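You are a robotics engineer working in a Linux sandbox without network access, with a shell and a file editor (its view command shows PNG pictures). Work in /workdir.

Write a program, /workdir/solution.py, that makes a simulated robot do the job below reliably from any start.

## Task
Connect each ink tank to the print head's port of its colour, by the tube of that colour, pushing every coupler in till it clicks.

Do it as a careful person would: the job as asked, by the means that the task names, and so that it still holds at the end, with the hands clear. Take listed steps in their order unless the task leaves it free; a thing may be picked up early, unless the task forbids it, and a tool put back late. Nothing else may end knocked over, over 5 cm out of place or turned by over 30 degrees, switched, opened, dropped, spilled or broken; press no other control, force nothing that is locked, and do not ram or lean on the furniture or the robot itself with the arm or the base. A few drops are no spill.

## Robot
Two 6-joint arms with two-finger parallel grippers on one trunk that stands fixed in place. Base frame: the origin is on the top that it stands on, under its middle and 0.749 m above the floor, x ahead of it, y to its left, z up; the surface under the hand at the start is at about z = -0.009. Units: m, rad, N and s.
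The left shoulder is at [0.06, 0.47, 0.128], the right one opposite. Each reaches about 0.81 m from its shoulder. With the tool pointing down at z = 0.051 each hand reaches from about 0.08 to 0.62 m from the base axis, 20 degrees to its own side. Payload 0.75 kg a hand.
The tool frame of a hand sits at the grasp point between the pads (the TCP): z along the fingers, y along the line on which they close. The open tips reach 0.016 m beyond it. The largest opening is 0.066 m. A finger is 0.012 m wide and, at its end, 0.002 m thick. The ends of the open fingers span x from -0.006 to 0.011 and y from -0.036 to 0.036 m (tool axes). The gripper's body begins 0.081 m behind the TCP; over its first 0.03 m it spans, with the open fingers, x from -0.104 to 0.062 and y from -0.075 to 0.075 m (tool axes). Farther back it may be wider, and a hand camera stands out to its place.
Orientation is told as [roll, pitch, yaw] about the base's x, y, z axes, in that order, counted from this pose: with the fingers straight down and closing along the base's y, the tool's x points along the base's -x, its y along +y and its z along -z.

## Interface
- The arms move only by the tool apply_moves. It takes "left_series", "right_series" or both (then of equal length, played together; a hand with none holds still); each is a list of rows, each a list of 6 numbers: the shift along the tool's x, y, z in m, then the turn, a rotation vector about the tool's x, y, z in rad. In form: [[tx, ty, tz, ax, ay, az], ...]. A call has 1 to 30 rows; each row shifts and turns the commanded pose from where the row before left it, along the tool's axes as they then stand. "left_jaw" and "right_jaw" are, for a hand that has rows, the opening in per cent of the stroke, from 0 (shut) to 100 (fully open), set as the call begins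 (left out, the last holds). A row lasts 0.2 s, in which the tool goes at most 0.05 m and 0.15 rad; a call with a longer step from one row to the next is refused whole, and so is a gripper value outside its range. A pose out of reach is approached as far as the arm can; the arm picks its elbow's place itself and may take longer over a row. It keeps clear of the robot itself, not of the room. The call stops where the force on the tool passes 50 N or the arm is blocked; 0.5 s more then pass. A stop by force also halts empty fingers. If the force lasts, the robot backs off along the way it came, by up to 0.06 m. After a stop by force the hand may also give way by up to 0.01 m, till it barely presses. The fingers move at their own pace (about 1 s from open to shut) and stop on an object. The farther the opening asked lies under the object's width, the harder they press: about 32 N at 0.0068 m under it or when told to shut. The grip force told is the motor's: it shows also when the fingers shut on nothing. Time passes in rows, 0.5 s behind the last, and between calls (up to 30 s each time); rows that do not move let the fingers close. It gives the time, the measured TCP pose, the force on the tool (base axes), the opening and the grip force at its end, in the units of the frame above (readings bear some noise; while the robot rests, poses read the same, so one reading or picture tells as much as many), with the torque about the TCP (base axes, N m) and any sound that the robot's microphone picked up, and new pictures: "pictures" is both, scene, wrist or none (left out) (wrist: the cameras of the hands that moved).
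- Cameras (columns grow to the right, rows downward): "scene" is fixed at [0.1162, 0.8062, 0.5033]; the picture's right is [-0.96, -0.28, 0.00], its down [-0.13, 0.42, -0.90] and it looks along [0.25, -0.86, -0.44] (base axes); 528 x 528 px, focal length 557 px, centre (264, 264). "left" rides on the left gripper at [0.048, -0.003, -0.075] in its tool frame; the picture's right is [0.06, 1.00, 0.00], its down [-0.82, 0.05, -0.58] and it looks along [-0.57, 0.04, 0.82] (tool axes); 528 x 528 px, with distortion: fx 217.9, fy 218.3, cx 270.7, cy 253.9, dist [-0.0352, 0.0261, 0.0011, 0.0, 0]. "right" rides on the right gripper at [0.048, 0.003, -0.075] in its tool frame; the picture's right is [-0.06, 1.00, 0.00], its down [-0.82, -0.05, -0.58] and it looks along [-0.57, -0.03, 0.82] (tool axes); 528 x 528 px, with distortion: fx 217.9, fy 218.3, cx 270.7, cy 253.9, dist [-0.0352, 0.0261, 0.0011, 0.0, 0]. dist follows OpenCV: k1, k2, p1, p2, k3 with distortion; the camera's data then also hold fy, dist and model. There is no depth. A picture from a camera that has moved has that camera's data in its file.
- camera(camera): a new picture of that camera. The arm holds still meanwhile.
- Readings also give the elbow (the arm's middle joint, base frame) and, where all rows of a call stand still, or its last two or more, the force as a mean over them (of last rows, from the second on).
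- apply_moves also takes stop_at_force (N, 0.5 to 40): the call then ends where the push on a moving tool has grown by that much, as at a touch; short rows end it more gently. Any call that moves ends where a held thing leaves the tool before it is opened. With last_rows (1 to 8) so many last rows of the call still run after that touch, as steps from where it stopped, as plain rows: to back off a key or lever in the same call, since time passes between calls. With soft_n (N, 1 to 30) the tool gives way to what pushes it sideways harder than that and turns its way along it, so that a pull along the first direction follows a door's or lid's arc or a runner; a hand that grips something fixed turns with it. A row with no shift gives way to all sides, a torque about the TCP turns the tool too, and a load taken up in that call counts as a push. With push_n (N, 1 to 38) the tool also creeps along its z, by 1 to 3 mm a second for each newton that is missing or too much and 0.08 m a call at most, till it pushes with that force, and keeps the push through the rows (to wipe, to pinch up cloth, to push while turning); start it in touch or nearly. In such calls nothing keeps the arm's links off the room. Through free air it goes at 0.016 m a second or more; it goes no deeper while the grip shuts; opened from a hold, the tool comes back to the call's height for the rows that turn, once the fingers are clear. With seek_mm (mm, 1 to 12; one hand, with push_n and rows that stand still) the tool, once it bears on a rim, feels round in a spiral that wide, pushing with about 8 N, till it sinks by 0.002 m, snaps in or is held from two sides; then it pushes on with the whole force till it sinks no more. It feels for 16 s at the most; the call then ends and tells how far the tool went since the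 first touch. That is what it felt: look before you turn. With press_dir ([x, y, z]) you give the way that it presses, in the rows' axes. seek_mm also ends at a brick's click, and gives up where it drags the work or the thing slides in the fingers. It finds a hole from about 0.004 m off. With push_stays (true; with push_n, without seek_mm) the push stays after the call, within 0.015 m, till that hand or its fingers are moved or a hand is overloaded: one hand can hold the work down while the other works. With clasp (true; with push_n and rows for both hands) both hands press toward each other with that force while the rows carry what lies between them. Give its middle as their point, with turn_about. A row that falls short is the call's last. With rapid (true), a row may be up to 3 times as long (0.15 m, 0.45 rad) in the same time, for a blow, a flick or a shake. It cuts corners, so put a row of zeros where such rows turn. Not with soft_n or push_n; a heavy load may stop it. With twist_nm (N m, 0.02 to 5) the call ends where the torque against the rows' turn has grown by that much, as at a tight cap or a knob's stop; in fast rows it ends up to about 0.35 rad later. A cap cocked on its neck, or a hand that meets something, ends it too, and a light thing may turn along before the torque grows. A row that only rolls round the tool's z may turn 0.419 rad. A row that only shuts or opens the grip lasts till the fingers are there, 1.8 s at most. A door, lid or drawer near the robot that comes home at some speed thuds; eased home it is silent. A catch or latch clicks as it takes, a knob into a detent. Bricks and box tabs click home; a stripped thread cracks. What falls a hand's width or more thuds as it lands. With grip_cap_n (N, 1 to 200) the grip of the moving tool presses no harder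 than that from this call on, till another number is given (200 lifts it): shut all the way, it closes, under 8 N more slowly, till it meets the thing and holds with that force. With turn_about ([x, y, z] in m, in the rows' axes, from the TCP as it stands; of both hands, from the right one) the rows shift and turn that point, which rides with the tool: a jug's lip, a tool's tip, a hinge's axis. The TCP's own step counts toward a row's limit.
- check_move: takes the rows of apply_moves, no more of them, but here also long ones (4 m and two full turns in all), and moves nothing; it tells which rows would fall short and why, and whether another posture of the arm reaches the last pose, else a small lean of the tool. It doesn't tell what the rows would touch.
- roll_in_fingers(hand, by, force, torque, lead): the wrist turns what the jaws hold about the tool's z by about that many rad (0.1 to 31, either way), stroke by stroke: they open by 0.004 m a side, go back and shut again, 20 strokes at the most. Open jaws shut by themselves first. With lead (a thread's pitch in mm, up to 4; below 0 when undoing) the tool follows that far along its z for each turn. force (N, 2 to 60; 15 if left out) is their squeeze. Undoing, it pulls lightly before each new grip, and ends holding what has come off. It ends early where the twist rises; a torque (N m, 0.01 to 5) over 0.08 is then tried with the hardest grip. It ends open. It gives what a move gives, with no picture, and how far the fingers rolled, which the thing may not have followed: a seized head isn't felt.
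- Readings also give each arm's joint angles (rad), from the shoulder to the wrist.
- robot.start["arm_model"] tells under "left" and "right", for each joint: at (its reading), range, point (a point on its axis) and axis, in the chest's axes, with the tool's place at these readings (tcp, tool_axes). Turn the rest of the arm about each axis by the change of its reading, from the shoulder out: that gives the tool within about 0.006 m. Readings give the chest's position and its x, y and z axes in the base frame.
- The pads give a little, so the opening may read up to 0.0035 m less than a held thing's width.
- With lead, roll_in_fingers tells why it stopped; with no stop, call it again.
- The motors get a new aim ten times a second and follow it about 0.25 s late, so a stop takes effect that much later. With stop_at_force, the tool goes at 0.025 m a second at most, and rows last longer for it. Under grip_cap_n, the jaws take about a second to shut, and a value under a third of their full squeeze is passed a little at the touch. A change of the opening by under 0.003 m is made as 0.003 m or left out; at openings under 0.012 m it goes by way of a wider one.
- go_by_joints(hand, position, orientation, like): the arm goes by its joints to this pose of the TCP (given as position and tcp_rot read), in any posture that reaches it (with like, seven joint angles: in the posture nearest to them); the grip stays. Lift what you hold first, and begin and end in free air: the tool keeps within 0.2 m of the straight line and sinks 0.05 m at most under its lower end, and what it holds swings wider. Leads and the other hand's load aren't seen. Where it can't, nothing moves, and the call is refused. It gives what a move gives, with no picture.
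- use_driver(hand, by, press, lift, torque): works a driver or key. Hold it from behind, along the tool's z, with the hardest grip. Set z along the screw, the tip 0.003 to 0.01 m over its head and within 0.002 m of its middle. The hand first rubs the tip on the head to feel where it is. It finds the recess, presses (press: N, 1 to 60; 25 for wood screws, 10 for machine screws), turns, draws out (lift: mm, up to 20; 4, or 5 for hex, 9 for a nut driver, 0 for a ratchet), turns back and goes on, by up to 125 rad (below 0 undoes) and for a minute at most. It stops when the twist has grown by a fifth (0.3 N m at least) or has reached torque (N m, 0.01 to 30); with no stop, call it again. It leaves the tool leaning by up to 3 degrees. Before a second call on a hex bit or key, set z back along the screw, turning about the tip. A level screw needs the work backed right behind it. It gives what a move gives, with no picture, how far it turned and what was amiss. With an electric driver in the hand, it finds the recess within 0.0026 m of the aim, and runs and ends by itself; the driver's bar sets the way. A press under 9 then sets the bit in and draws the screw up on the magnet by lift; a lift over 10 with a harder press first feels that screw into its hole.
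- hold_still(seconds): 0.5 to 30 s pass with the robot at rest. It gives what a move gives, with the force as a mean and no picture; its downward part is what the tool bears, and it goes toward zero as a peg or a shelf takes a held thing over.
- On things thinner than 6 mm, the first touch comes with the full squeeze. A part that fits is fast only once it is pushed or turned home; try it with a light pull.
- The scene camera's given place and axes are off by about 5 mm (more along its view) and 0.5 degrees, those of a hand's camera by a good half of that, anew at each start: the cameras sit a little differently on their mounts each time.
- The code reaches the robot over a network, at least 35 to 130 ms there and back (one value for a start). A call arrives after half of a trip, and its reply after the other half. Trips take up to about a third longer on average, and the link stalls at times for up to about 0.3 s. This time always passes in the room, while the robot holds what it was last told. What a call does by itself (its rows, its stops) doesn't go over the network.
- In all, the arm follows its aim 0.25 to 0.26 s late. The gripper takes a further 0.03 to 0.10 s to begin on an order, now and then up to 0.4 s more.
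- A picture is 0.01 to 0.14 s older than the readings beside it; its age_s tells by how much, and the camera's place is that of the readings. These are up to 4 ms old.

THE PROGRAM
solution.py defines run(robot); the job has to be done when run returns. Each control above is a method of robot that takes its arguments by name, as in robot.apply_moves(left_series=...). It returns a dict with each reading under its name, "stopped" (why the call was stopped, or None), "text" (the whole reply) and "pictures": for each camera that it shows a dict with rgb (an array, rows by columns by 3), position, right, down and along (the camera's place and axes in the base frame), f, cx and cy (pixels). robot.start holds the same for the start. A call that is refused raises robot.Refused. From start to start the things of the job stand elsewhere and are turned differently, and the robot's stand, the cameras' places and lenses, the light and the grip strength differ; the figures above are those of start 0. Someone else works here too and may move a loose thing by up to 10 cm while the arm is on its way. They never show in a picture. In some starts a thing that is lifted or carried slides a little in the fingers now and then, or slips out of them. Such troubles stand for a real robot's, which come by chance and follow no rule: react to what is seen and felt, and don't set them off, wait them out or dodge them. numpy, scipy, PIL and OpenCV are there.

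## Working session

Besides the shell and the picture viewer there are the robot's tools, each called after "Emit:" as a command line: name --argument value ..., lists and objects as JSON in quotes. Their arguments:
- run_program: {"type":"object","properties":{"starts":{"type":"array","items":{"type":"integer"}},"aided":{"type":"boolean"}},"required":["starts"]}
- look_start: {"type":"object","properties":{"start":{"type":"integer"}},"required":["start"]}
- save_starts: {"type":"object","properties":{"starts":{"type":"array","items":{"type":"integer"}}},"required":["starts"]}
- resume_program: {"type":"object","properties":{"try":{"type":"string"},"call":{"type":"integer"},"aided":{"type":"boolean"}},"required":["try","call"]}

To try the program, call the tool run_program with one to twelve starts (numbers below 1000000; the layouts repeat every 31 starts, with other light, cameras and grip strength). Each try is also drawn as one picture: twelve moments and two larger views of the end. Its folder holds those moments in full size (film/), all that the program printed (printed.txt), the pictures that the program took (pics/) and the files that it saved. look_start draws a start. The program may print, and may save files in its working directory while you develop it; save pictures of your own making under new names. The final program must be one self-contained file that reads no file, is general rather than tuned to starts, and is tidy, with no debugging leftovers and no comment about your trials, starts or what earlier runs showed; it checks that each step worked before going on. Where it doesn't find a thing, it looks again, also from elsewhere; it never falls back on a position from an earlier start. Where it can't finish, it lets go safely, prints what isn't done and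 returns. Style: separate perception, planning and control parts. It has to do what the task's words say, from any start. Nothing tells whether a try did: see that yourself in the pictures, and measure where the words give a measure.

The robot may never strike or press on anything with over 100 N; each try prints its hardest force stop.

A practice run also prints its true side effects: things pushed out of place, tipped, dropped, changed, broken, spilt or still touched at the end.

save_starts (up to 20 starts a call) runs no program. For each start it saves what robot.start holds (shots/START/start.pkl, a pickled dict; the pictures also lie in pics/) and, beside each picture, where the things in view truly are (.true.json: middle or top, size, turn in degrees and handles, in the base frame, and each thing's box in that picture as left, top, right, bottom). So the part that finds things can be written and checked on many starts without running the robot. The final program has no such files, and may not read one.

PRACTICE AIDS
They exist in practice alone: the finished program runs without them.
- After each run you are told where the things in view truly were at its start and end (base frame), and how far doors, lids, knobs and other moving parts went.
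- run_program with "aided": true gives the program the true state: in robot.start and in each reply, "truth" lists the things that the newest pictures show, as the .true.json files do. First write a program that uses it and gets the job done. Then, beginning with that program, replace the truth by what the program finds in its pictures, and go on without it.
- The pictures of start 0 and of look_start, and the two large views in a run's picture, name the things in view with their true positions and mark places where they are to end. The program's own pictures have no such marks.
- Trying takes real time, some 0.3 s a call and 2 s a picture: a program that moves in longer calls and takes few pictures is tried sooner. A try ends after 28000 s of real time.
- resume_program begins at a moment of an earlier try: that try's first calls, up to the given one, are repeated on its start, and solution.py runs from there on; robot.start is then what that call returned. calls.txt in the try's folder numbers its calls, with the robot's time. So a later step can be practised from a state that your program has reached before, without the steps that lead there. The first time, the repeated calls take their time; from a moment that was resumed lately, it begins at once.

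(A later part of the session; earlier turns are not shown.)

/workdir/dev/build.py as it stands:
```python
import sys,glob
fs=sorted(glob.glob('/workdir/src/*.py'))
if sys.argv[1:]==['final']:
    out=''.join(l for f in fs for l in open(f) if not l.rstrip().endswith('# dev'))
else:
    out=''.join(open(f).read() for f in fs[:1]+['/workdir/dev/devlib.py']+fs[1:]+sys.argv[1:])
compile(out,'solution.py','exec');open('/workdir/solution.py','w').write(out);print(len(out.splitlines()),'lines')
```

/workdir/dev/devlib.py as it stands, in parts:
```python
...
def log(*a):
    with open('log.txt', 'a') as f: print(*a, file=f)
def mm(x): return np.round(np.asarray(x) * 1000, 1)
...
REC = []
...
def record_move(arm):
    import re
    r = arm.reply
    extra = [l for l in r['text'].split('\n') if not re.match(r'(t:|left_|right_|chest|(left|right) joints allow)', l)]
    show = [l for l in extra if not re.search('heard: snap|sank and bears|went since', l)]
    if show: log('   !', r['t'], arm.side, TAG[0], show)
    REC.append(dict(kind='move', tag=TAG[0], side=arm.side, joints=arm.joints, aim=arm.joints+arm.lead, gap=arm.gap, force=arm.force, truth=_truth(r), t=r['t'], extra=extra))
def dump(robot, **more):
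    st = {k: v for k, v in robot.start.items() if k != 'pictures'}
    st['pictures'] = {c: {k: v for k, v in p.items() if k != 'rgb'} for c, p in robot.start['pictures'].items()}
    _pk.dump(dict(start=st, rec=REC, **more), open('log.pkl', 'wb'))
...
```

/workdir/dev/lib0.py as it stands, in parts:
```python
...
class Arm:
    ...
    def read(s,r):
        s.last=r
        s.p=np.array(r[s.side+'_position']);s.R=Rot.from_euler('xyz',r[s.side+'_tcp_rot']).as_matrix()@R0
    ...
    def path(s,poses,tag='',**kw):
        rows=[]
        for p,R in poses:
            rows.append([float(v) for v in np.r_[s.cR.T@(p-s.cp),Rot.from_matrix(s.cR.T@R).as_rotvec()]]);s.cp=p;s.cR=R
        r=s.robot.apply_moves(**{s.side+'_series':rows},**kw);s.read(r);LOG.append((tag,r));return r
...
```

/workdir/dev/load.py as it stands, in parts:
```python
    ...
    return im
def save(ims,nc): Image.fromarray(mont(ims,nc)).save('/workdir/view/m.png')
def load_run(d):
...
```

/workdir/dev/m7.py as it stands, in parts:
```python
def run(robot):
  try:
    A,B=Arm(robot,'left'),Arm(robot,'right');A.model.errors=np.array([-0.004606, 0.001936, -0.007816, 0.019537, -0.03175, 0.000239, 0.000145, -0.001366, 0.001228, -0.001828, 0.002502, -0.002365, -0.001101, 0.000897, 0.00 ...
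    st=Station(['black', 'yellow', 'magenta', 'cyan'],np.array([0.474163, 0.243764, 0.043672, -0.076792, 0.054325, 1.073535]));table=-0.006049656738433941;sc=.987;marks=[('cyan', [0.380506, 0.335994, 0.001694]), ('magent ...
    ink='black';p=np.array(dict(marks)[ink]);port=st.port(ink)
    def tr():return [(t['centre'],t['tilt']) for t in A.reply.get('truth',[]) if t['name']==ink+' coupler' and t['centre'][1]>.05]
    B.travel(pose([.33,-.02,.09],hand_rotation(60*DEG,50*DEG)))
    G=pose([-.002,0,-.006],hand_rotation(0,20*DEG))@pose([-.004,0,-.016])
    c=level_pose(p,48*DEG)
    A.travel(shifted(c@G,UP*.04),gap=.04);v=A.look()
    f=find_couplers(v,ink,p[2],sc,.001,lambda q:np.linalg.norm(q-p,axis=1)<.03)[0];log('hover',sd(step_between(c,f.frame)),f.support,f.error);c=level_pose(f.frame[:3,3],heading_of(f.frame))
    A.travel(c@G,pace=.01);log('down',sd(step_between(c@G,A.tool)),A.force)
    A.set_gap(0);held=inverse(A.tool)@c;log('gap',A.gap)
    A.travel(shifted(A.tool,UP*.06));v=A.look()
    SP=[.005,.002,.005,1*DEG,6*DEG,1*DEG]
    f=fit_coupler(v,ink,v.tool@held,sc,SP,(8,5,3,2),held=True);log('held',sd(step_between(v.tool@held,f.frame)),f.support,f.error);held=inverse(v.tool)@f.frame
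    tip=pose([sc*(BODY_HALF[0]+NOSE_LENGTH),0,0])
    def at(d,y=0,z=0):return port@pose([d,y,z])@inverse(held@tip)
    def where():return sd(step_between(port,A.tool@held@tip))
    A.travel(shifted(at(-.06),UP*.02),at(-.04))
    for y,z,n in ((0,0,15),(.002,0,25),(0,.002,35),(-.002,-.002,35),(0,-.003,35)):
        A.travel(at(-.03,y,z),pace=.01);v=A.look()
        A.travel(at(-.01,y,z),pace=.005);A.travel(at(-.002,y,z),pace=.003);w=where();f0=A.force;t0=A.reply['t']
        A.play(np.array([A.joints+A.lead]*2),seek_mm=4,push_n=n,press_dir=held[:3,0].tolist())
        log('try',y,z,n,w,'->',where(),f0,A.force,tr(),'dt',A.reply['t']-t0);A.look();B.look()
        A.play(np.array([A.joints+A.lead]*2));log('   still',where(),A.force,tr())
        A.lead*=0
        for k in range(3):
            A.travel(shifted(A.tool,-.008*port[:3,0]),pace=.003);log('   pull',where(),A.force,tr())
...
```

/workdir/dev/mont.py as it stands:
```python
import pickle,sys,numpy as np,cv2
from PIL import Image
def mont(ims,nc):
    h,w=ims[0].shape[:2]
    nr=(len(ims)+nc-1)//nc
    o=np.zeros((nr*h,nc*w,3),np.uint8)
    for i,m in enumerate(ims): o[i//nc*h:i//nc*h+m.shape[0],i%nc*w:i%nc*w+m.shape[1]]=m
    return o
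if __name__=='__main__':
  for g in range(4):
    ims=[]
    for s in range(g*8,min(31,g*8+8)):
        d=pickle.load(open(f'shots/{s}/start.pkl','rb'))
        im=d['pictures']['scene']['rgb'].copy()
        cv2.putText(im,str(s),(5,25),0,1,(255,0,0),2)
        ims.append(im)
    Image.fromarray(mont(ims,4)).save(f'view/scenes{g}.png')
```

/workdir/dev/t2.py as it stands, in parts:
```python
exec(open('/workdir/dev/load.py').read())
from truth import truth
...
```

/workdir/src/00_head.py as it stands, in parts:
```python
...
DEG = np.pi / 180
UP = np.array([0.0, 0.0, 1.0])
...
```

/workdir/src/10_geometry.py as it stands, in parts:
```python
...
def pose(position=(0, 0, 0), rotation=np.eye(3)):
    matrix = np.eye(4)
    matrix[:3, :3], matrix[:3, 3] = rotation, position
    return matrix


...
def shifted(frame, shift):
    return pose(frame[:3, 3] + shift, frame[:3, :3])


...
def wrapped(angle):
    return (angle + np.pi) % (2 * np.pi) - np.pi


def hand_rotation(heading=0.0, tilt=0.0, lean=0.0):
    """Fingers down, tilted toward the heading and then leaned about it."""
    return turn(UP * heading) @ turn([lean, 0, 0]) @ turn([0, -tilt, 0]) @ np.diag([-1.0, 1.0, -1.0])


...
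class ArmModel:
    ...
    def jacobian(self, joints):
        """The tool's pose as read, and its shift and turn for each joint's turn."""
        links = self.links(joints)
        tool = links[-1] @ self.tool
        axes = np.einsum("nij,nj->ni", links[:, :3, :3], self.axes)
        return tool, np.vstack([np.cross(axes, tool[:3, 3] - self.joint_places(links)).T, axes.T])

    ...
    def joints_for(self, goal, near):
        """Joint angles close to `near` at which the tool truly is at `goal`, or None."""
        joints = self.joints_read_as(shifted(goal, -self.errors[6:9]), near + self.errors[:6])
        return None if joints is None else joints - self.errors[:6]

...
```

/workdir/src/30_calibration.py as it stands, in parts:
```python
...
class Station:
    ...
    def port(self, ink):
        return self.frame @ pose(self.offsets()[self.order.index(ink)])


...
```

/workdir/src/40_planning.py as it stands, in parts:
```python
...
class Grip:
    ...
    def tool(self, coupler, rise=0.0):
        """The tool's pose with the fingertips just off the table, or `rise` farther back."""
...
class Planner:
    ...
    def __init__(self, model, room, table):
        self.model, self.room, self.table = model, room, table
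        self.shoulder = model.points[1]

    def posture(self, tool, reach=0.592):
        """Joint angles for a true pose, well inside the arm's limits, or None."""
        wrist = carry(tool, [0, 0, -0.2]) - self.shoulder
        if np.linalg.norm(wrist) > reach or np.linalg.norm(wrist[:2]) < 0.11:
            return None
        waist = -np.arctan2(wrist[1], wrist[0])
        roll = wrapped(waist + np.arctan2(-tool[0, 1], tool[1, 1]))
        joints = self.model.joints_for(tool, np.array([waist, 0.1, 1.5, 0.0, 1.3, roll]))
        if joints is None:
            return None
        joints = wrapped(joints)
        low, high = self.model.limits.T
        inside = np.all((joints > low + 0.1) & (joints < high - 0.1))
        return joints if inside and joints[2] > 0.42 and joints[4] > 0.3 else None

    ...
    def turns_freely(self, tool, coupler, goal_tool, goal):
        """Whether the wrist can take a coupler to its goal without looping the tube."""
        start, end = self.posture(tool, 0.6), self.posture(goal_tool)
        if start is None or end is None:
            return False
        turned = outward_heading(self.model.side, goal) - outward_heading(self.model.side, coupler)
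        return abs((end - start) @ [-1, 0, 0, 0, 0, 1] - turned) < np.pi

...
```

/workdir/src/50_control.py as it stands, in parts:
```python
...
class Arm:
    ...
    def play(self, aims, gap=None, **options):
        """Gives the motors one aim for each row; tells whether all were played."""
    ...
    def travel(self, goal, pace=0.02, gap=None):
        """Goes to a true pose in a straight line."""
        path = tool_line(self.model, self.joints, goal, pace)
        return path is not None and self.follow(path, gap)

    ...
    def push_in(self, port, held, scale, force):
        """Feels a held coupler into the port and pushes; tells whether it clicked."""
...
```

Emit:
run_program --starts '[0,20]' --aided true

```text
start 0: the program ran to its end; ended at 1128 s after 502 calls; force stops 0; side effects: none; picture: runs/011_start0/film.png
truly, at the start (base frame, m): magenta ink tube middle [0.116, 0.096, -0.006]; magenta coupler middle [0.226, 0.328, -0.001], turned -125.0 degrees; magenta coupler middle [0.103, -0.14, -0.001], turned 148.0 degrees; black ink tube middle [0.247, 0.001, -0.006]; black coupler middle [0.271, 0.253, -0.001], turned -66.0 degrees; black coupler middle [0.223, -0.259, -0.001], turned 65.0 degrees; cyan ink tube middle [0.26, 0.114, -0.004]; cyan coupler middle [0.374, 0.341, -0.001], turned 8.0 degrees; cyan coupler middle [0.294, -0.111, -0.001], turned -38.0 degrees; yellow ink tube middle [0.407, 0.057, -0.006]; yellow coupler middle [0.365, 0.295, -0.001], turned 36.0 degrees; yellow coupler middle [0.336, -0.188, -0.001], turned 81.0 degrees
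truly, at the end (base frame, m): magenta ink tube middle [0.41, 0.053, 0.043]; magenta coupler middle [0.456, 0.275, 0.04], turned -89.0 degrees; magenta coupler middle [0.425, -0.117, 0.04], turned -113.0 degrees; black ink tube middle [0.314, 0.046, 0.015]; black coupler middle [0.449, 0.167, 0.04], turned 49.0 degrees; black coupler middle [0.432, -0.073, 0.04], turned 118.0 degrees; cyan ink tube middle [0.346, 0.155, 0.019]; cyan coupler middle [0.461, 0.329, 0.04], turned 27.0 degrees; yellow ink tube middle [0.316, 0.116, 0.012]; yellow coupler middle [0.453, 0.221, 0.04], turned 46.0 degrees; yellow coupler middle [0.438, 0.015, 0.04], turned -101.0 degrees; leaf print fabric bolt middle [0.657, -0.436, 0.018], turned -7.0 degrees

start 20: the program ran to its end; ended at 812 s after 376 calls; force stops 1, the hardest at 50 N; side effects: none; picture: runs/011_start20/film.png
truly, at the start (base frame, m): magenta ink tube middle [0.183, 0.001, 0.003]; magenta coupler middle [0.188, 0.254, 0.007], turned -44.0 degrees; magenta coupler middle [0.169, -0.261, 0.007], turned 100.0 degrees; black ink tube middle [0.262, 0.098, 0.003]; black coupler middle [0.21, 0.347, 0.007], turned -5.0 degrees; black coupler middle [0.223, -0.159, 0.007], turned -162.0 degrees; cyan ink tube middle [0.29, 0.032, 0.003]; cyan coupler middle [0.282, 0.297, 0.007], turned 81.0 degrees; cyan coupler middle [0.297, -0.232, 0.007], turned 86.0 degrees; yellow ink tube middle [0.333, -0.037, 0.003]; yellow coupler middle [0.333, 0.222, 0.007], turned -6.0 degrees; yellow coupler middle [0.358, -0.288, 0.007], turned -59.0 degrees
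truly, at the end (base frame, m): magenta ink tube middle [0.27, 0.024, 0.027]; magenta coupler middle [0.386, 0.235, 0.049], turned -85.0 degrees; magenta coupler middle [0.193, -0.128, 0.007], turned 41.0 degrees; black ink tube middle [0.278, -0.004, 0.023]; black coupler middle [0.394, 0.128, 0.049], turned -39.0 degrees; black coupler middle [0.412, -0.112, 0.049], turned 117.0 degrees; cyan ink tube middle [0.295, 0.101, 0.021]; cyan coupler middle [0.382, 0.29, 0.049], turned -36.0 degrees; cyan coupler middle [0.408, -0.068, 0.048], turned -140.0 degrees; yellow ink tube middle [0.268, 0.067, 0.021]; yellow coupler middle [0.39, 0.182, 0.048], turned 48.0 degrees; yellow coupler middle [0.405, -0.024, 0.049], turned 105.0 degrees; table sign middle [0.621, 0.599, 0.047], turned -72.0 degrees; leaf print fabric bolt middle [0.686, -0.439, 0.025], turned 1.0 degrees
Not done: the magenta tube is not connected to the print head.
```

```bash
cd /workdir && grep -v "saw\|gap\|roll 0" runs/011_start20/log.txt | cut -c1-220
```

```text
survey 2 8 103 med 0.68 out 0 table -1.0 scale 0.967
   st [394.  209.1  48.3] 3.7 54.0 0.988
   st [414.3 -90.4  47.9] 3.9 44.5 0.99
== ('left', 'yellow') t 104 views 11 11
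    check: every row is in reach
    grip 14.0 0.0 False clear 5.0
    down [ 0.  -0.7 -3.5] [0.2 0.  0.1] [ 2.3 -2.3  3. ]
    down2 [0.4 0.7 0.6] [ 0.   0.3 -0.1] [ 1.5 -2.5  2.7]
    held [-0.5  0.4 -0.2] [-0.7 -1.7  0.2] 1.00 0.29
    set down (array([228.6, 169.2,   7.2]), np.float64(60.0))
== ('right', 'yellow') t 151 views 14 11
    grip 20.0 0.0 False clear 48.1
    down [ 0.3 -1.3 -1.4] [ 0.1 -0.1  0.2] [0.2 1.  7.2]
    held [-2.1  0.2  1.7] [ 0.2 -0.5 -0.2] 0.93 0.29
    held [-2.3  0.3  1.7] [ 0.1 -0.2 -0.4] 1.00 0.31
    disc [-0.  -0.7  0. ] [ 0. -0. -0.] 14 1.00 0.16
    mouth [-3.1 -0.2 -3.5] [0.1 0.2 0.1]
    pushed 25 [3.4 0.4 8.3] [1.3 4.6 1.9] 7.3 []
    held [-3.4  0.3  0.9] [ 0.  12.  -0.1] 1.00 0.32
    disc [-0.  -0.6  0.7] [ 0.  0. -0.] 16 1.00 0.23
    mouth [-2.8  0.2  0.9] [ 0.3 -0.2  0.1]
    pushed 34 [-2.9  4.9  7.1] [1.5 1.2 1.6] 17.5 []
    held [-3.9  0.3  1.1] [ 0.  12.7 -0.2] 0.91 0.29
    disc [ 0.  -0.1  0.6] [ 0.  0. -0.] 14 1.00 0.24
    mouth [-2.2 -0.8  0.4] [ 0.3 -0.2 -0.4]
    pushed 38 [12.6 -0.1 -1.7] [-2.   5.8 -0.3] 5.3 ['heard: snap']
    seat yellow [-2.5 -0.2  1.6] [-1.2 -0.5  0.6] 0.81 0.31 42
== ('left', 'yellow') t 233 views 14 20
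    grip 20.0 0.0 False clear 96.4
    down [-0.4  0.3 -0.4] [ 0.2  0.  -0. ] [ 1.5 -2.6  3.5]
    held [-0.2  0.4 -0.9] [-0.7 -0.9  0.2] 0.98 0.29
    held [-0.4  0.3 -0.8] [-0.3 -0.7  0. ] 1.00 0.25
    disc [-0.   0.2  0. ] [ 0. -0.  0.] 15 1.00 0.15
    mouth [-1.8  1.1  0.7] [ 0.3 -0.2  0.1]
    pushed 25 [ 7.3 -0.   1.4] [-0.2  1.8 -1.1] 9.0 []
    held [-0.3  0.3 -1. ] [-0.4  0.1 -1.2] 1.00 0.33
    disc [-0.   0.4  0. ] [0. 0. 0.] 17 1.00 0.14
    mouth [-3.4 -0.1  1.2] [ 0.1 -0.1  0.4]
    pushed 34 [13.  -0.5 -1.4] [ 0.4  3.  -1. ] 4.2 ['heard: snap']
    seat yellow [-1.8 -0.3  0.9] [-0.1 -0.8 -0. ] 1.00 0.36 58
== ('left', 'cyan') t 290 views 21 20
    grip 20.0 0.0 False clear 35.6
    down [-1.5  0.1 -1.6] [-0.   0.1  0.1] [ 0.  -2.   2.8]
    down2 [ 1.  -0.4  0. ] [ 0.2  0.  -0. ] [-2.9  2.8  1.7]
    held [-0.3  0.3 -0.3] [-0.5 -0.2 -0.2] 1.00 0.35
    held [-0.5  0.3 -0.6] [-0.1  0.9 -0. ] 1.00 0.31
    disc [-0.   0.5 -0.1] [-0. -0.  0.] 16 1.00 0.09
    mouth [-2.8 -0.3 -0.4] [-0.3  0.3  0.4]
    pushed 25 [11.5 -0.1 -0.6] [-0.1  1.9  0. ] 3.4 ['heard: snap']
    seat cyan [-1.7 -0.  -0.2] [-0.5  0.3 -0.5] 0.81 0.25 47
== ('right', 'cyan') t 325 views 26 20
    grip 20.0 0.0 False clear 56.8
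    down [ 0.7  0.2 -0.2] [ 0.1  0.1 -0.1] [0.  1.8 3.4]
    held [-0.8  0.2  0.6] [ 0.2 -1.4  0.1] 0.97 0.36
    held [-1.3  0.3  0.3] [-0.3  1.3 -0.2] 0.93 0.38
    disc [ 0.  -0.2  0.4] [ 0.  0. -0.] 14 1.00 0.10
    mouth [-3.1 -0.5 -0.9] [-0.2  0.3  0.2]
    pushed 25 [ 9.7  0.7 -0.1] [-0.3  2.7  0.7] 5.1 ['heard: snap']
    seat cyan [-4.1 -0.   1.4] [-0.1  3.1  0.1] 0.74 0.39 43
== ('left', 'black') t 365 views 26 25
    grip 20.0 10.0 False clear 56.3
    down [1.2 1.1 0. ] [-0.1 -0.1  0.1] [ 2.6 -1.   3. ]
    held [0.  0.3 0.5] [-0.  -1.  -0.2] 0.57 0.21
    held [ 0.9  0.3 -0.5] [-0.  -1.1  0.1] 0.69 0.27
    disc [-0.   0.2  0.1] [0. 0. 0.] 18 1.00 0.14
    mouth [-2.7  0.2 -0.8] [-0.1  0.3 -0.2]
    pushed 25 [ -1.    8.4 -13.5] [ 2.   3.5 -1.3] 7.8 []
    held [ 0.6  0.3 -0.5] [ 0.  -0.1  0.3] 0.62 0.29
    disc [-0.   0.2 -0.1] [ 0. -0.  0.] 15 1.00 0.08
    mouth [-2.2  0.2 -0. ] [ 0.1 -0.2  0. ]
    pushed 34 [12.9 -0.6 -1.4] [ 0.2  2.2 -1. ] 3.9 ['heard: snap']
    seat black [-1.4  0.  -0.1] [-0.6 -1.1  0.4] 0.74 0.27 43
== ('right', 'black') t 423 views 33 25
    grip 20.0 0.0 False clear 123.7
    down [ 0.8  1.7 -2.2] [0.  0.2 0. ] [0.6 1.8 7.4]
    down2 [ 1.   1.6 -2.3] [-0.2  0.1  0. ] [ 1.6  2.8 15.2]
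    held [-1.7  0.2  1.7] [ 0.1 -0.8 -1.1] 0.71 0.28
    held [-0.8  0.3  0.9] [-0.  -1.5 -1. ] 0.71 0.34
    disc [ 0.  -0.2  0.6] [0. 0. 0.] 15 1.00 0.08
    mouth [-3.2  0.3 -0.2] [ 0.1  0.2 -0.1]
    pushed 25 [12.2  0.2 -1.3] [-0.7  2.8 -0.3] 9.6 ['heard: snap']
    seat black [-2.3 -0.1  0.7] [-1.6 -0.2 -0.8] 0.71 0.26 41
== ('left', 'magenta') t 504 views 33 39
    grip 20.0 0.0 False clear 106.3
    down [-0.1 -0.7  0.1] [-0.1  0.1  0.3] [ 0.6 -1.3  3.1]
    held [ 0.8  0.3 -1.7] [-0.5 -2.1 -0. ] 1.00 0.39
    held [ 0.3  0.3 -1. ] [-0.5 -2.7  0.5] 0.98 0.34
    disc [-0.   0.6 -0.2] [0. 0. 0.] 17 1.00 0.09
    mouth [-1.9  1.3  0. ] [ 0.2 -0.2  0.1]
    pushed 25 [11.9 -0.3  0.5] [-0.3  2.2 -0.1] 4.7 ['heard: snap']
    seat magenta [-2.5 -0.4  1.3] [-1.7  1.7 -0.4] 0.66 0.45 38
== ('right', 'magenta') t 547 views 38 39
    grip 20.0 18.0 False clear 49.9
    down [-0.7  0.1 -2.2] [-0.   0.1 -0. ] [-1.9  1.7  8.2]
    down2 [-0.7 -0.2 -2.1] [-0.1  0.1 -0.1] [-5.6  3.  21.5]
    held [-2.6  0.2  5.5] [-0.6 -2.5  0.1] 0.93 0.49
    held [-2.9  0.3  6.7] [ 0.  -5.3  0.8] 0.91 0.40
    disc [0.  0.1 0.4] [ 0. -0.  0.] 15 1.00 0.10
    mouth [-4.8  2.6 -0.3] [0.1 0.  0.2]
    pushed 25 [5.3 0.4 3.1] [-1.   2.6 -1.3] 16.6 []
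    held [-3.4  0.3  5.8] [ 0.  -5.7 -0.7] 0.98 0.44
    disc [-0.2 -0.3  1. ] [ 0.  0. -0.] 25 1.00 0.39
    mouth [-4.4  1.5 -1.5] [-0.2  0.   0.6]
    pushed 34 [5.7 0.7 1.1] [-0.6  2.9  0.7] 3.9 []
    held [-3.8  0.3  5.7] [ 0.6 -8.2 -1.7] 0.97 0.42
    disc [-0.1 -0.2  0.9] [ 0.  0. -0.] 22 1.00 0.47
    mouth [-3.4  0.6  0.4] [ 0.1  0.1 -0. ]
    pushed 38 [6.8 0.3 0.6] [-1.8  4.6  0.8] 9.9 []
    set down (array([ 179.3, -188.5,    6.7]), np.float64(-60.0))
   ! 642.6 right down ['stops so far: 1, the hardest at 50 N', 'stopped in row 22 (right hand): the force on the tool passed its limit at 50 N (the readings are from after the stop); the commanded pose is now the measure
   ! 645.3 right down ['stops so far: 1, the hardest at 50 N']
   ! 650.9 right down ['stops so far: 1, the hardest at 50 N']
   ! 652.5 right down ['stops so far: 1, the hardest at 50 N']
== ('right', 'magenta') t 652 views 38 48
   ! 659.1 right find ['stops so far: 1, the hardest at 50 N']
   ! 661.7 right find ['stops so far: 1, the hardest at 50 N']
   ! 667.2 right find ['stops so far: 1, the hardest at 50 N']
   ! 671.7 right find ['stops so far: 1, the hardest at 50 N']
   ! 674.6 right find ['stops so far: 1, the hardest at 50 N']
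   ! 680.1 right find ['stops so far: 1, the hardest at 50 N']
   ! 684.7 right find ['stops so far: 1, the hardest at 50 N']
   ! 688.2 right find ['stops so far: 1, the hardest at 50 N']
   ! 691.3 right find ['stops so far: 1, the hardest at 50 N']
   ! 694.8 right find ['stops so far: 1, the hardest at 50 N']
   ! 701.6 right find ['stops so far: 1, the hardest at 50 N']
   ! 702.4 right find ['stops so far: 1, the hardest at 50 N']
== ('right', 'magenta') t 702 views 38 58
   ! 709.1 right find ['stops so far: 1, the hardest at 50 N']
   ! 710.5 right find ['stops so far: 1, the hardest at 50 N']
    grip 20.0 0.0 False clear 70.4
   ! 712.1 right hover ['stops so far: 1, the hardest at 50 N']
   ! 715.3 right hover ['stops so far: 1, the hardest at 50 N']
    grip 20.0 0.0 False clear 103.9
   ! 722.3 right hover ['stops so far: 1, the hardest at 50 N']
   ! 725.8 right hover ['stops so far: 1, the hardest at 50 N']
== ('right', 'magenta') t 726 views 38 61
   ! 727.9 right find ['stops so far: 1, the hardest at 50 N']
   ! 734.6 right find ['stops so far: 1, the hardest at 50 N']
   ! 737.8 right find ['stops so far: 1, the hardest at 50 N']
    grip 20.0 0.0 False clear 105.8
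   ! 739.5 right hover ['stops so far: 1, the hardest at 50 N']
   ! 746.1 right hover ['stops so far: 1, the hardest at 50 N']
   ! 750.1 right hover ['stops so far: 1, the hardest at 50 N']
== ('right', 'magenta') t 750 views 38 64
   ! 756.8 right find ['stops so far: 1, the hardest at 50 N']
   ! 760.8 right find ['stops so far: 1, the hardest at 50 N']
   ! 767.5 right find ['stops so far: 1, the hardest at 50 N']
   ! 772.7 right find ['stops so far: 1, the hardest at 50 N']
    grip 20.0 0.0 False clear 105.1
   ! 774.3 right hover ['stops so far: 1, the hardest at 50 N']
   ! 777.1 right hover ['stops so far: 1, the hardest at 50 N']
== ('right', 'magenta') t 777 views 38 67
   ! 779.8 right find ['stops so far: 1, the hardest at 50 N']
    grip 20.0 0.0 False clear 105.4
   ! 781.5 right hover ['stops so far: 1, the hardest at 50 N']
   ! 784.3 right hover ['stops so far: 1, the hardest at 50 N']
    grip 20.0 0.0 False clear 60.3
   ! 791.1 right hover ['stops so far: 1, the hardest at 50 N']
   ! 795.1 right hover ['stops so far: 1, the hardest at 50 N']
    grip 20.0 0.0 False clear 104.1
   ! 801.9 right hover ['stops so far: 1, the hardest at 50 N']
   ! 805.9 right hover ['stops so far: 1, the hardest at 50 N']
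   ! 812.0 right take ['stops so far: 1, the hardest at 50 N']
```

View /workdir/runs/011_start20/film.png

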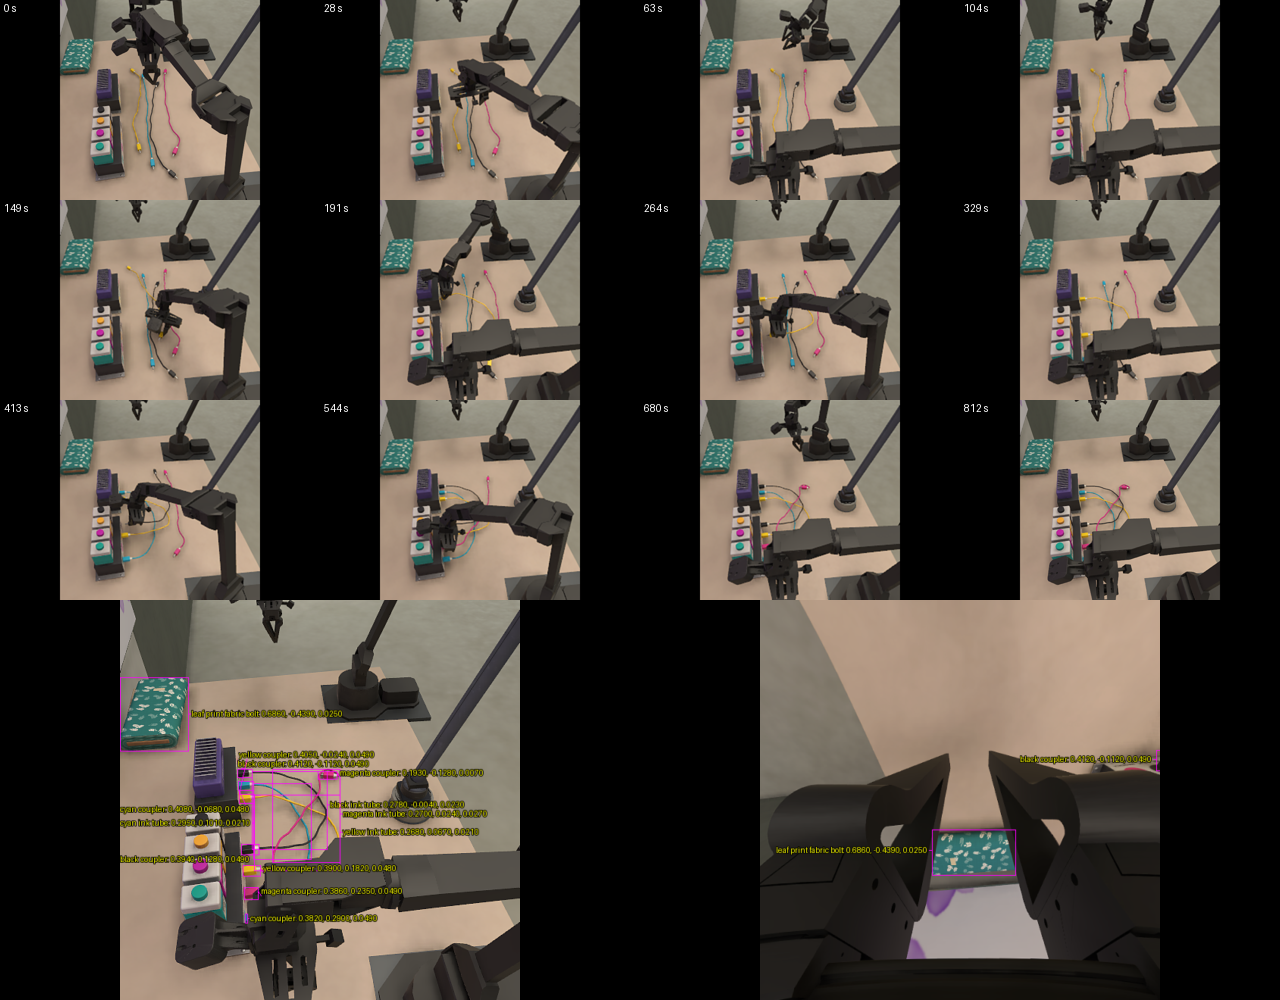

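```bash
cd /workdir && sed -i "s/heard: snap|sank/stops so far|heard: snap|sank/" dev/devlib.py && cat > dev/v.py <<'EOF'
# usage: v.py run nc size [box=x0,y0,x1,y1] l12 r40-45 f3 ...
import sys,glob,numpy as np,cv2
from PIL import Image
sys.path.insert(0,'/workdir/dev')
from mont import mont
d='/workdir/runs/'+sys.argv[1];nc=int(sys.argv[2]);S=int(sys.argv[3]);box=None;ims=[]
for a in sys.argv[4:]:
    if a.startswith('box='):box=tuple(map(int,a[4:].split(','))) if a[4:] else None;continue
    if '_start' in a:d='/workdir/runs/'+a;continue
    fs=sorted(glob.glob(d+'/film/*')) if a[0]=='f' else sorted(glob.glob(d+'/pics/*_%s.png'%dict(l='left',r='right',s='scene')[a[0]]),key=lambda f:int(f.split('/')[-1].split('_')[0]))
    r=[int(x) for x in a[1:].replace('~','_').split('-')] if a[1]!='~' else [-int(a[2:])]
    for n in range(r[0],r[-1]+1):
        im=Image.open(fs[n]).convert('RGB');im=im.crop(box) if box else im
        im=np.array(im.resize((S,int(S*im.size[1]/im.size[0])),Image.BICUBIC));cv2.putText(im,d.split('start')[-1]+' '+a[0]+str(n),(5,16),0,.55,(255,0,0),2);ims.append(im)
H=max(i.shape[0] for i in ims);ims=[np.pad(i,((0,H-i.shape[0]),(0,0),(0,0))) for i in ims]
Image.fromarray(mont(ims,nc)).save('/workdir/view/m.png')
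EOF
python dev/v.py 011_start20 4 390 r40-43 r44 r45 r48 r49 r59-62; grep -n "saw" runs/011_start20/log.txt | tail -22 | cut -c1-60 | paste - - ; grep "==\|pushed\|set down\|no \|!" runs/011_start0/log.txt | cut -c1-150
```

```text
103:    saw rb(219,-265,0,-82|1.24) rm(160,-250,0,-83|1.18)	115:    saw lm(174,256,0,47|1.18)
117:    saw lm(173,255,0,47|1.18)	128:    saw rm(154,-188,0,-98|1.03)
130:    saw rm(154,-192,0,-97|1.11)	156:    saw 
158:    saw 	166:    saw rm(180,-126,0,168|0.55)
169:    saw 	173:    saw rm(192,-128,0,-8|0.34)
177:    saw rm(181,-126,1,170|0.82)	181:    saw 
184:    saw 	187:    saw rm(182,-127,0,169|0.78)
192:    saw 	196:    saw 
199:    saw rm(181,-128,0,170|0.81)	203:    saw 
206:    saw rm(181,-128,0,170|0.81)	210:    saw rm(182,-127,1,-10|0.52)
214:    saw rm(181,-126,0,170|0.97)	218:    saw 
== ('right', 'yellow') t 112 views 11 11
    set down (array([ 316.3, -161.4,    2.5]), np.float64(-80.0))
== ('left', 'yellow') t 152 views 11 14
    pushed 25 [13.   0.1 -0.7] [0.5 2.  0.2] 3.7 ['heard: snap']
== ('right', 'yellow') t 195 views 16 14
    set down (array([ 351. , -210.5,    1.4]), np.float64(-80.0))
== ('right', 'yellow') t 230 views 16 17
    pushed 25 [-1.   8.8 10.4] [1.9 1.2 1.1] 17.6 []
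    pushed 34 [-0.5  0.8 -5.4] [-1.   1.5  1. ] 13.0 []
    pushed 38 [-0.2  7.1  5. ] [-0.4  3.2  2. ] 17.5 []
    set down (array([ 325.8, -184.9,    2. ]), np.float64(-80.0))
== ('left', 'cyan') t 335 views 16 26
    pushed 25 [12.6 -0.2  0.9] [0.1 1.7 0.8] 7.9 ['heard: snap']
== ('right', 'cyan') t 379 views 21 26
    pushed 25 [12.4  0.4 -0.4] [-1.6  1.7  0.5] 5.0 ['heard: snap']
== ('right', 'yellow') t 423 views 21 31
    pushed 25 [-0.8 10.6  6.7] [1.6 0.5 1.3] 17.8 []
    pushed 34 [-0.7  1.5 -8.8] [-0.3  2.1  0.7] 17.5 []
    pushed 38 [13.   0.8 -0.8] [-1.7  4.   1.5] 19.3 ['heard: snap']
== ('left', 'black') t 531 views 21 40
    pushed 25 [13.1 -0.5  0.2] [ 0.3  1.5 -0.1] 3.4 ['heard: snap']
== ('right', 'black') t 573 views 26 40
    pushed 25 [-0.3  4.   4.7] [2.3 0.4 1. ] 17.7 []
    pushed 34 [-0.3  7.1 -2.5] [0.1 2.2 0.8] 17.6 []
    pushed 38 [13.8  1.  -1.9] [-0.7  3.2  0.9] 4.3 ['heard: snap']
== ('left', 'magenta') t 666 views 26 49
    pushed 25 [12.  -0.  -0.2] [ 0.2  2.5 -0.2] 6.6 ['heard: snap']
== ('right', 'magenta') t 709 views 31 49
    pushed 25 [7.1 0.1 0.8] [ 0.   2.4 -0.5] 6.8 []
    pushed 34 [8.2 0.1 0.9] [-0.6  1.6  0. ] 3.5 []
    pushed 38 [9.6 0.  0.1] [-1.2  2.2 -0.4] 5.6 []
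    set down (array([177.6, -84.9,   1.4]), np.float64(-60.0))
== ('right', 'magenta') t 795 views 31 58
== ('right', 'magenta') t 845 views 31 68
== ('right', 'magenta') t 894 views 31 78
    pushed 25 [8.8 0.3 0.2] [-0.7  2.6  0.5] 9.6 []
    pushed 34 [ 9.9 -0.  -0.9] [-0.5  3.   0.7] 10.2 []
    pushed 38 [11.1 -0.1 -0.9] [-0.6  2.9 -0.2] 6.8 []
    set down (array([240. , -43.3,   1.9]), np.float64(-60.0))
== ('right', 'magenta') t 1038 views 31 96
    pushed 25 [ 8.3 -0.1  0.7] [-0.9  2.1  0.3] 5.9 []
    pushed 34 [-0.7 -7.2 -5.2] [-1.9  2.5  0.4] 17.5 []
    pushed 38 [12.2  0.3 -0.7] [-0.9  3.3  0.8] 5.0 ['heard: snap']
```

View /workdir/view/m.png

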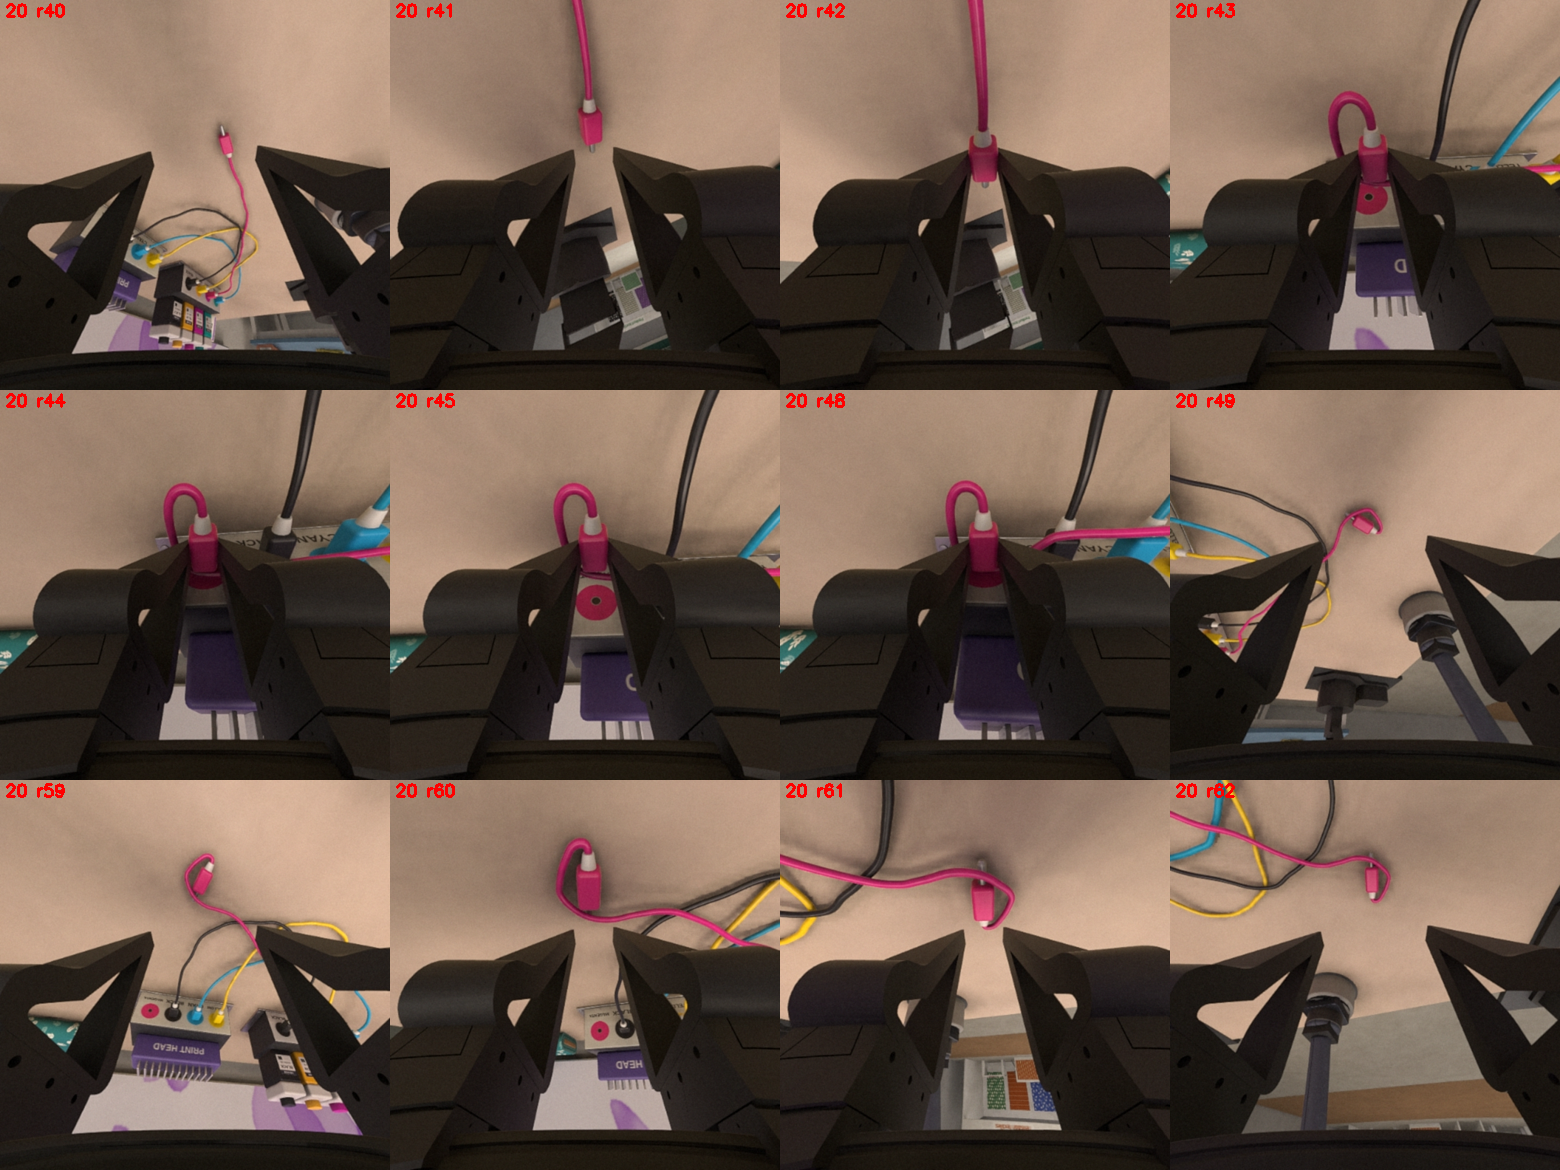

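```bash
cd /workdir && python - <<'EOF'
p='src/40_planning.py';s=open(p).read()
s=s.replace('''        waist = -np.arctan2(wrist[1], wrist[0])
        roll = wrapped(waist + np.arctan2(-tool[0, 1], tool[1, 1]))
        joints = self.model.joints_for(tool, np.array([waist, 0.1, 1.5, 0.0, 1.3, roll]))
''','''        waist = np.arctan2(wrist[1], wrist[0])
        roll = wrapped(np.arctan2(-tool[0, 1], tool[1, 1]) - waist)
        joints = self.model.joints_for(tool, self.spin * [waist, 0, 0, 0, 0, roll] + [0, 0.1, 1.5, 0, 1.3, 0])
''').replace("(end - start) @ [-1, 0, 0, 0, 0, 1]","(end - start) @ self.spin").replace('''        self.shoulder = model.points[1]
''','''        self.shoulder = model.points[1]
        self.spin = np.sign(model.axes[:, 2]) * [1, 0, 0, 0, 0, 1]
''')
open(p,'w').write(s)
s=open('dev/m7.py').read()
s=s[:s.index("    for y,z,n in")]
s=s.replace("A.travel(shifted(at(-.06),UP*.02),at(-.04))","A.travel(shifted(at(-.06),UP*.02));A.travel(at(-.025))").replace("    B.travel(pose([.33,-.02,.09],hand_rotation(60*DEG,50*DEG)))\n","    B.travel(pose([.3,-.4,.25],hand_rotation()))\n")
s+='''    for k in range(4):
        if A.push_in(port@pose([0,.0007,0]),held,sc,25):break
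        A.travel(at(-.02),pace=.004)
    aim=A.joints.copy();D=[]
    for j,amp in enumerate((.03,.04,.035,.06,.06,.08)):
        for f in (.4,.7,1,0,-.4,-.7,-1,0):
            a=aim.copy();a[j]+=amp*f
            A.play([a,a]);t,J=A.model.jacobian(A.joints);w=np.r_[A.force,A.reply['left_moment']]
            D.append((j,f,A.lead.copy(),-J.T@w,A.joints))
            if f:log(j,'%4.1f'%f,mm(A.lead),np.round(-J.T@w*10),A.force)
    REC.append(dict(kind='D',D=D))
  finally: dump(robot)
'''
open('dev/m9.py','w').write(s)
EOF
python dev/build.py dev/m9.py
```

```text
1476 lines
```

Emit:
run_program --starts '[0]' --aided true

```text
start 0: the program ran to its end; ended at 70 s after 59 calls; force stops 0; side effects: ink black tube a is still touched; picture: runs/012_start0/film.png
truly, at the start (base frame, m): magenta ink tube middle [0.116, 0.096, -0.006]; magenta coupler middle [0.226, 0.328, -0.001], turned -125.0 degrees; magenta coupler middle [0.103, -0.14, -0.001], turned 148.0 degrees; black ink tube middle [0.247, 0.001, -0.006]; black coupler middle [0.271, 0.253, -0.001], turned -66.0 degrees; black coupler middle [0.223, -0.259, -0.001], turned 65.0 degrees; cyan ink tube middle [0.26, 0.114, -0.004]; cyan coupler middle [0.374, 0.341, -0.001], turned 8.0 degrees; cyan coupler middle [0.294, -0.111, -0.001], turned -38.0 degrees; yellow ink tube middle [0.407, 0.057, -0.006]; yellow coupler middle [0.365, 0.295, -0.001], turned 36.0 degrees; yellow coupler middle [0.336, -0.188, -0.001], turned 81.0 degrees
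truly, at the end (base frame, m): magenta ink tube middle [0.116, 0.096, -0.006]; magenta coupler middle [0.226, 0.328, -0.001], turned -125.0 degrees; black ink tube middle [0.294, -0.005, 0.005]; black coupler middle [0.449, 0.167, 0.041], turned 157.0 degrees; black coupler middle [0.228, -0.256, -0.001], turned 126.0 degrees; cyan ink tube middle [0.31, 0.109, -0.006]; cyan coupler middle [0.373, 0.365, -0.001], turned 30.0 degrees; cyan coupler middle [0.274, -0.15, -0.001], turned -122.0 degrees; yellow ink tube middle [0.407, 0.057, -0.006]; yellow coupler middle [0.365, 0.294, -0.001], turned 41.0 degrees; yellow coupler middle [0.336, -0.188, -0.001], turned 81.0 degrees; leaf print fabric bolt middle [0.657, -0.436, 0.018], turned -7.0 degrees
```

```bash
cd /workdir && cat runs/012_start0/log.txt | cut -c1-170
```

```text
hover [-0.3  0.  -0.5] [-1.1 -1.3  2.3] 1.0 0.2606144305646574
down [-1.2 -0.7  0.1] [ 0.1 -0.2 -0.2] [ 0.1 -0.5  2.5]
gap 0.0146
held [ 0.1 -0.4  0.3] [-0.2 -0.8 -0.1] 0.6610169491525424 0.2791265587488323
    mouth [-2.8 -0.1 -0.5] [-0.4  0.2  0.1]
    pushed 25 [13.2 -0.1 -1.4] [ 0.1  2.  -0.3] 4.1 ['heard: snap']
0  0.4 [10.2 -0.4 -0.7  5.9  0.4 -9.6] [13. 13. 16.  6.  4. -1.] [3.9 0.  2.4]
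0  0.7 [19.3 -0.2 -1.1  5.9  0.6 -9.5] [32.  0. -8.  8. -7. -2.] [1.6 6.5 0.3]
0  1.0 [28.  -0.5 -0.6  7.3 -0.6 -8.7] [35.  3. -5.  9. -6. -2.] [2.5 6.6 0.8]
0 -0.4 [-10.1   0.7  -1.   -5.3   1.9   7. ] [-20.  24.  19.  -3.   6.   1.] [-1.5 -4.   4.6]
0 -0.7 [-19.4   0.2  -0.2  -4.8   1.1   4.5] [-28.  14.   2.  -6.  -0.   2.] [-5.8 -2.1  2.8]
0 -1.0 [-28.1  -0.7   1.7  -6.9  -1.3   6.4] [-35.  24.  13.  -7.   3.   2.] [-5.1 -4.7  4.9]
1  0.4 [ 1.7 16.5 -0.4 -4.4  0.5  2.6] [ 5. 14.  4.  2. -4.  0.] [-0.7  1.8  3.4]
1  0.7 [ 0.2 28.1 -0.1 -0.1 -0.1 -3.6] [ -1.  37.  -0.   1. -11.  -1.] [-7.2  5.3  8.3]
1  1.0 [ 0.2 39.9 -0.2 -0.   0.1 -3.7] [-3. 62. 22.  3. -7. -1.] [-5.7  3.3 13.6]
1 -0.4 [ -0.  -16.6  -0.2   0.1   0.5  -4.1] [2. 6. 9. 3. 5. 0.] [ 1.5 -0.5  0.6]
1 -0.7 [ -0.  -28.7  -0.3   0.2   0.7  -4.1] [ -6. -15.   9.  -2.  12.  -0.] [ 4.3 -4.9 -4.3]
1 -1.0 [ -0.  -40.7  -0.3   0.2   0.7  -4.1] [  1. -31.   1.  -1.  12.  -0.] [ 6.1 -4.4 -7.7]
2  0.4 [-0.3  1.2 10.3  2.8  4.7 -4.5] [-4. 45. 42.  3. 13. -1.] [ 3.2 -3.9  8.3]
2  0.7 [-1.5  2.4 17.4  8.   8.8 -5.7] [-3. 49. 64.  7. 25. -0.] [ 8.8 -7.7  8.2]
2  1.0 [-0.8  6.6 19.2 11.8 21.4 -1.9] [-4. 55. 87.  9. 39.  0.] [ 14.2 -11.8   8.3]
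2 -0.4 [  0.8   3.  -20.6   1.3  10.1  -3.8] [  8. -39. -48.  -3. -18.   0.] [-5.5  6.4 -6.7]
2 -0.7 [ -0.    0.7 -25.9   1.    2.4  -8.6] [  8. -41. -63.  -5. -28.   0.] [-9.6  9.5 -6.3]
2 -1.0 [  0.5  -3.5 -27.4  -3.5  -9.4  -5. ] [  8. -48. -84.  -5. -40.   0.] [-14.4  13.4  -7. ]
3  0.4 [ 1.2  0.5 -1.  22.   1.6 -9.3] [10. 27. 31.  8. 10.  0.] [ 5.3 -1.7  4.7]
3  0.7 [ 7.1  1.1  0.5 20.   2.2 -4.1] [17. 29. 24. 11.  5.  1.] [3.9 1.5 5.6]
3  1.0 [12.   2.1  0.4 22.7  3.4  1.6] [22. 21. 22. 13.  7.  1.] [5.4 1.6 3.6]
3 -0.4 [ -2.    0.8  -2.1 -15.9   0.9  -0.6] [ -9. -22. -20.  -7.  -4.  -0.] [-3.   0.1 -4.4]
3 -0.7 [ -5.1  -0.7  -1.  -23.7  -2.1  -0.5] [-15. -27. -29. -10.  -8.  -0.] [-5.4  0.3 -5. ]
3 -1.0 [-10.7  -0.3  -4.6 -22.9   0.3  -2.4] [-17. -29. -28. -11.  -7.  -0.] [-5.  -0.5 -5.4]
4  0.4 [-0.1 -0.7  1.3  1.5 19.8  7.8] [  3. -39.  -5.   1.  13.   2.] [ 6.3 -3.4 -9.7]
4  0.7 [-1.4 -0.1  0.3  6.2 37.5  4.5] [  2. -42.  16.   2.  28.   2.] [ 12.7  -8.6 -11.7]
4  1.0 [-1.6 -0.4  0.9  6.6 53.5  6.1] [ -3. -35.  34.   3.  39.   2.] [ 15.8 -12.  -11.2]
4 -0.4 [ -0.6  -0.2  -1.4   0.4 -23.2 -12.7] [  4.  34.   2.   1. -13.  -2.] [-5.4  4.4  8.5]
4 -0.7 [ -0.4   1.   -4.8   2.  -33.1 -18.8] [  4.  41. -12.  -0. -25.  -2.] [-10.4   8.4  11.1]
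4 -1.0 [  0.9   2.6  -7.7  -1.5 -46.7 -15.7] [  6.  49. -42.  -2. -49.  -1.] [-20.   16.2  15.1]
5  0.4 [-0.4  3.7 -9.7  5.3 14.2  6.7] [  5. -34.  -8.   1.   5.   2.] [ 4.9 -2.1 -7.3]
5  0.7 [-0.6  2.9 -8.5  4.  14.1 11.3] [  3. -27.  -3.   1.   6.   3.] [ 4.9 -2.4 -5.9]
5  1.0 [-1.3  3.1 -8.7  5.2 14.  22.4] [  3. -28. -16.   1.  -0.   3.] [ 1.4  0.5 -5.8]
5 -0.4 [  0.6   1.9  -5.6   3.7   5.3 -16.4] [ 3. 15. -3.  1. -5. -1.] [-3.3  3.2  3.2]
5 -0.7 [  0.7   2.7  -6.3   3.    4.1 -24.3] [  2.   2. -13.  -3.  -8.  -2.] [-4.4  3.4  0.8]
5 -1.0 [  0.6   3.2  -7.3   4.1   5.1 -33. ] [  6.  -3. -13.  -2.  -7.  -4.] [-3.1  2.9 -0.2]
```

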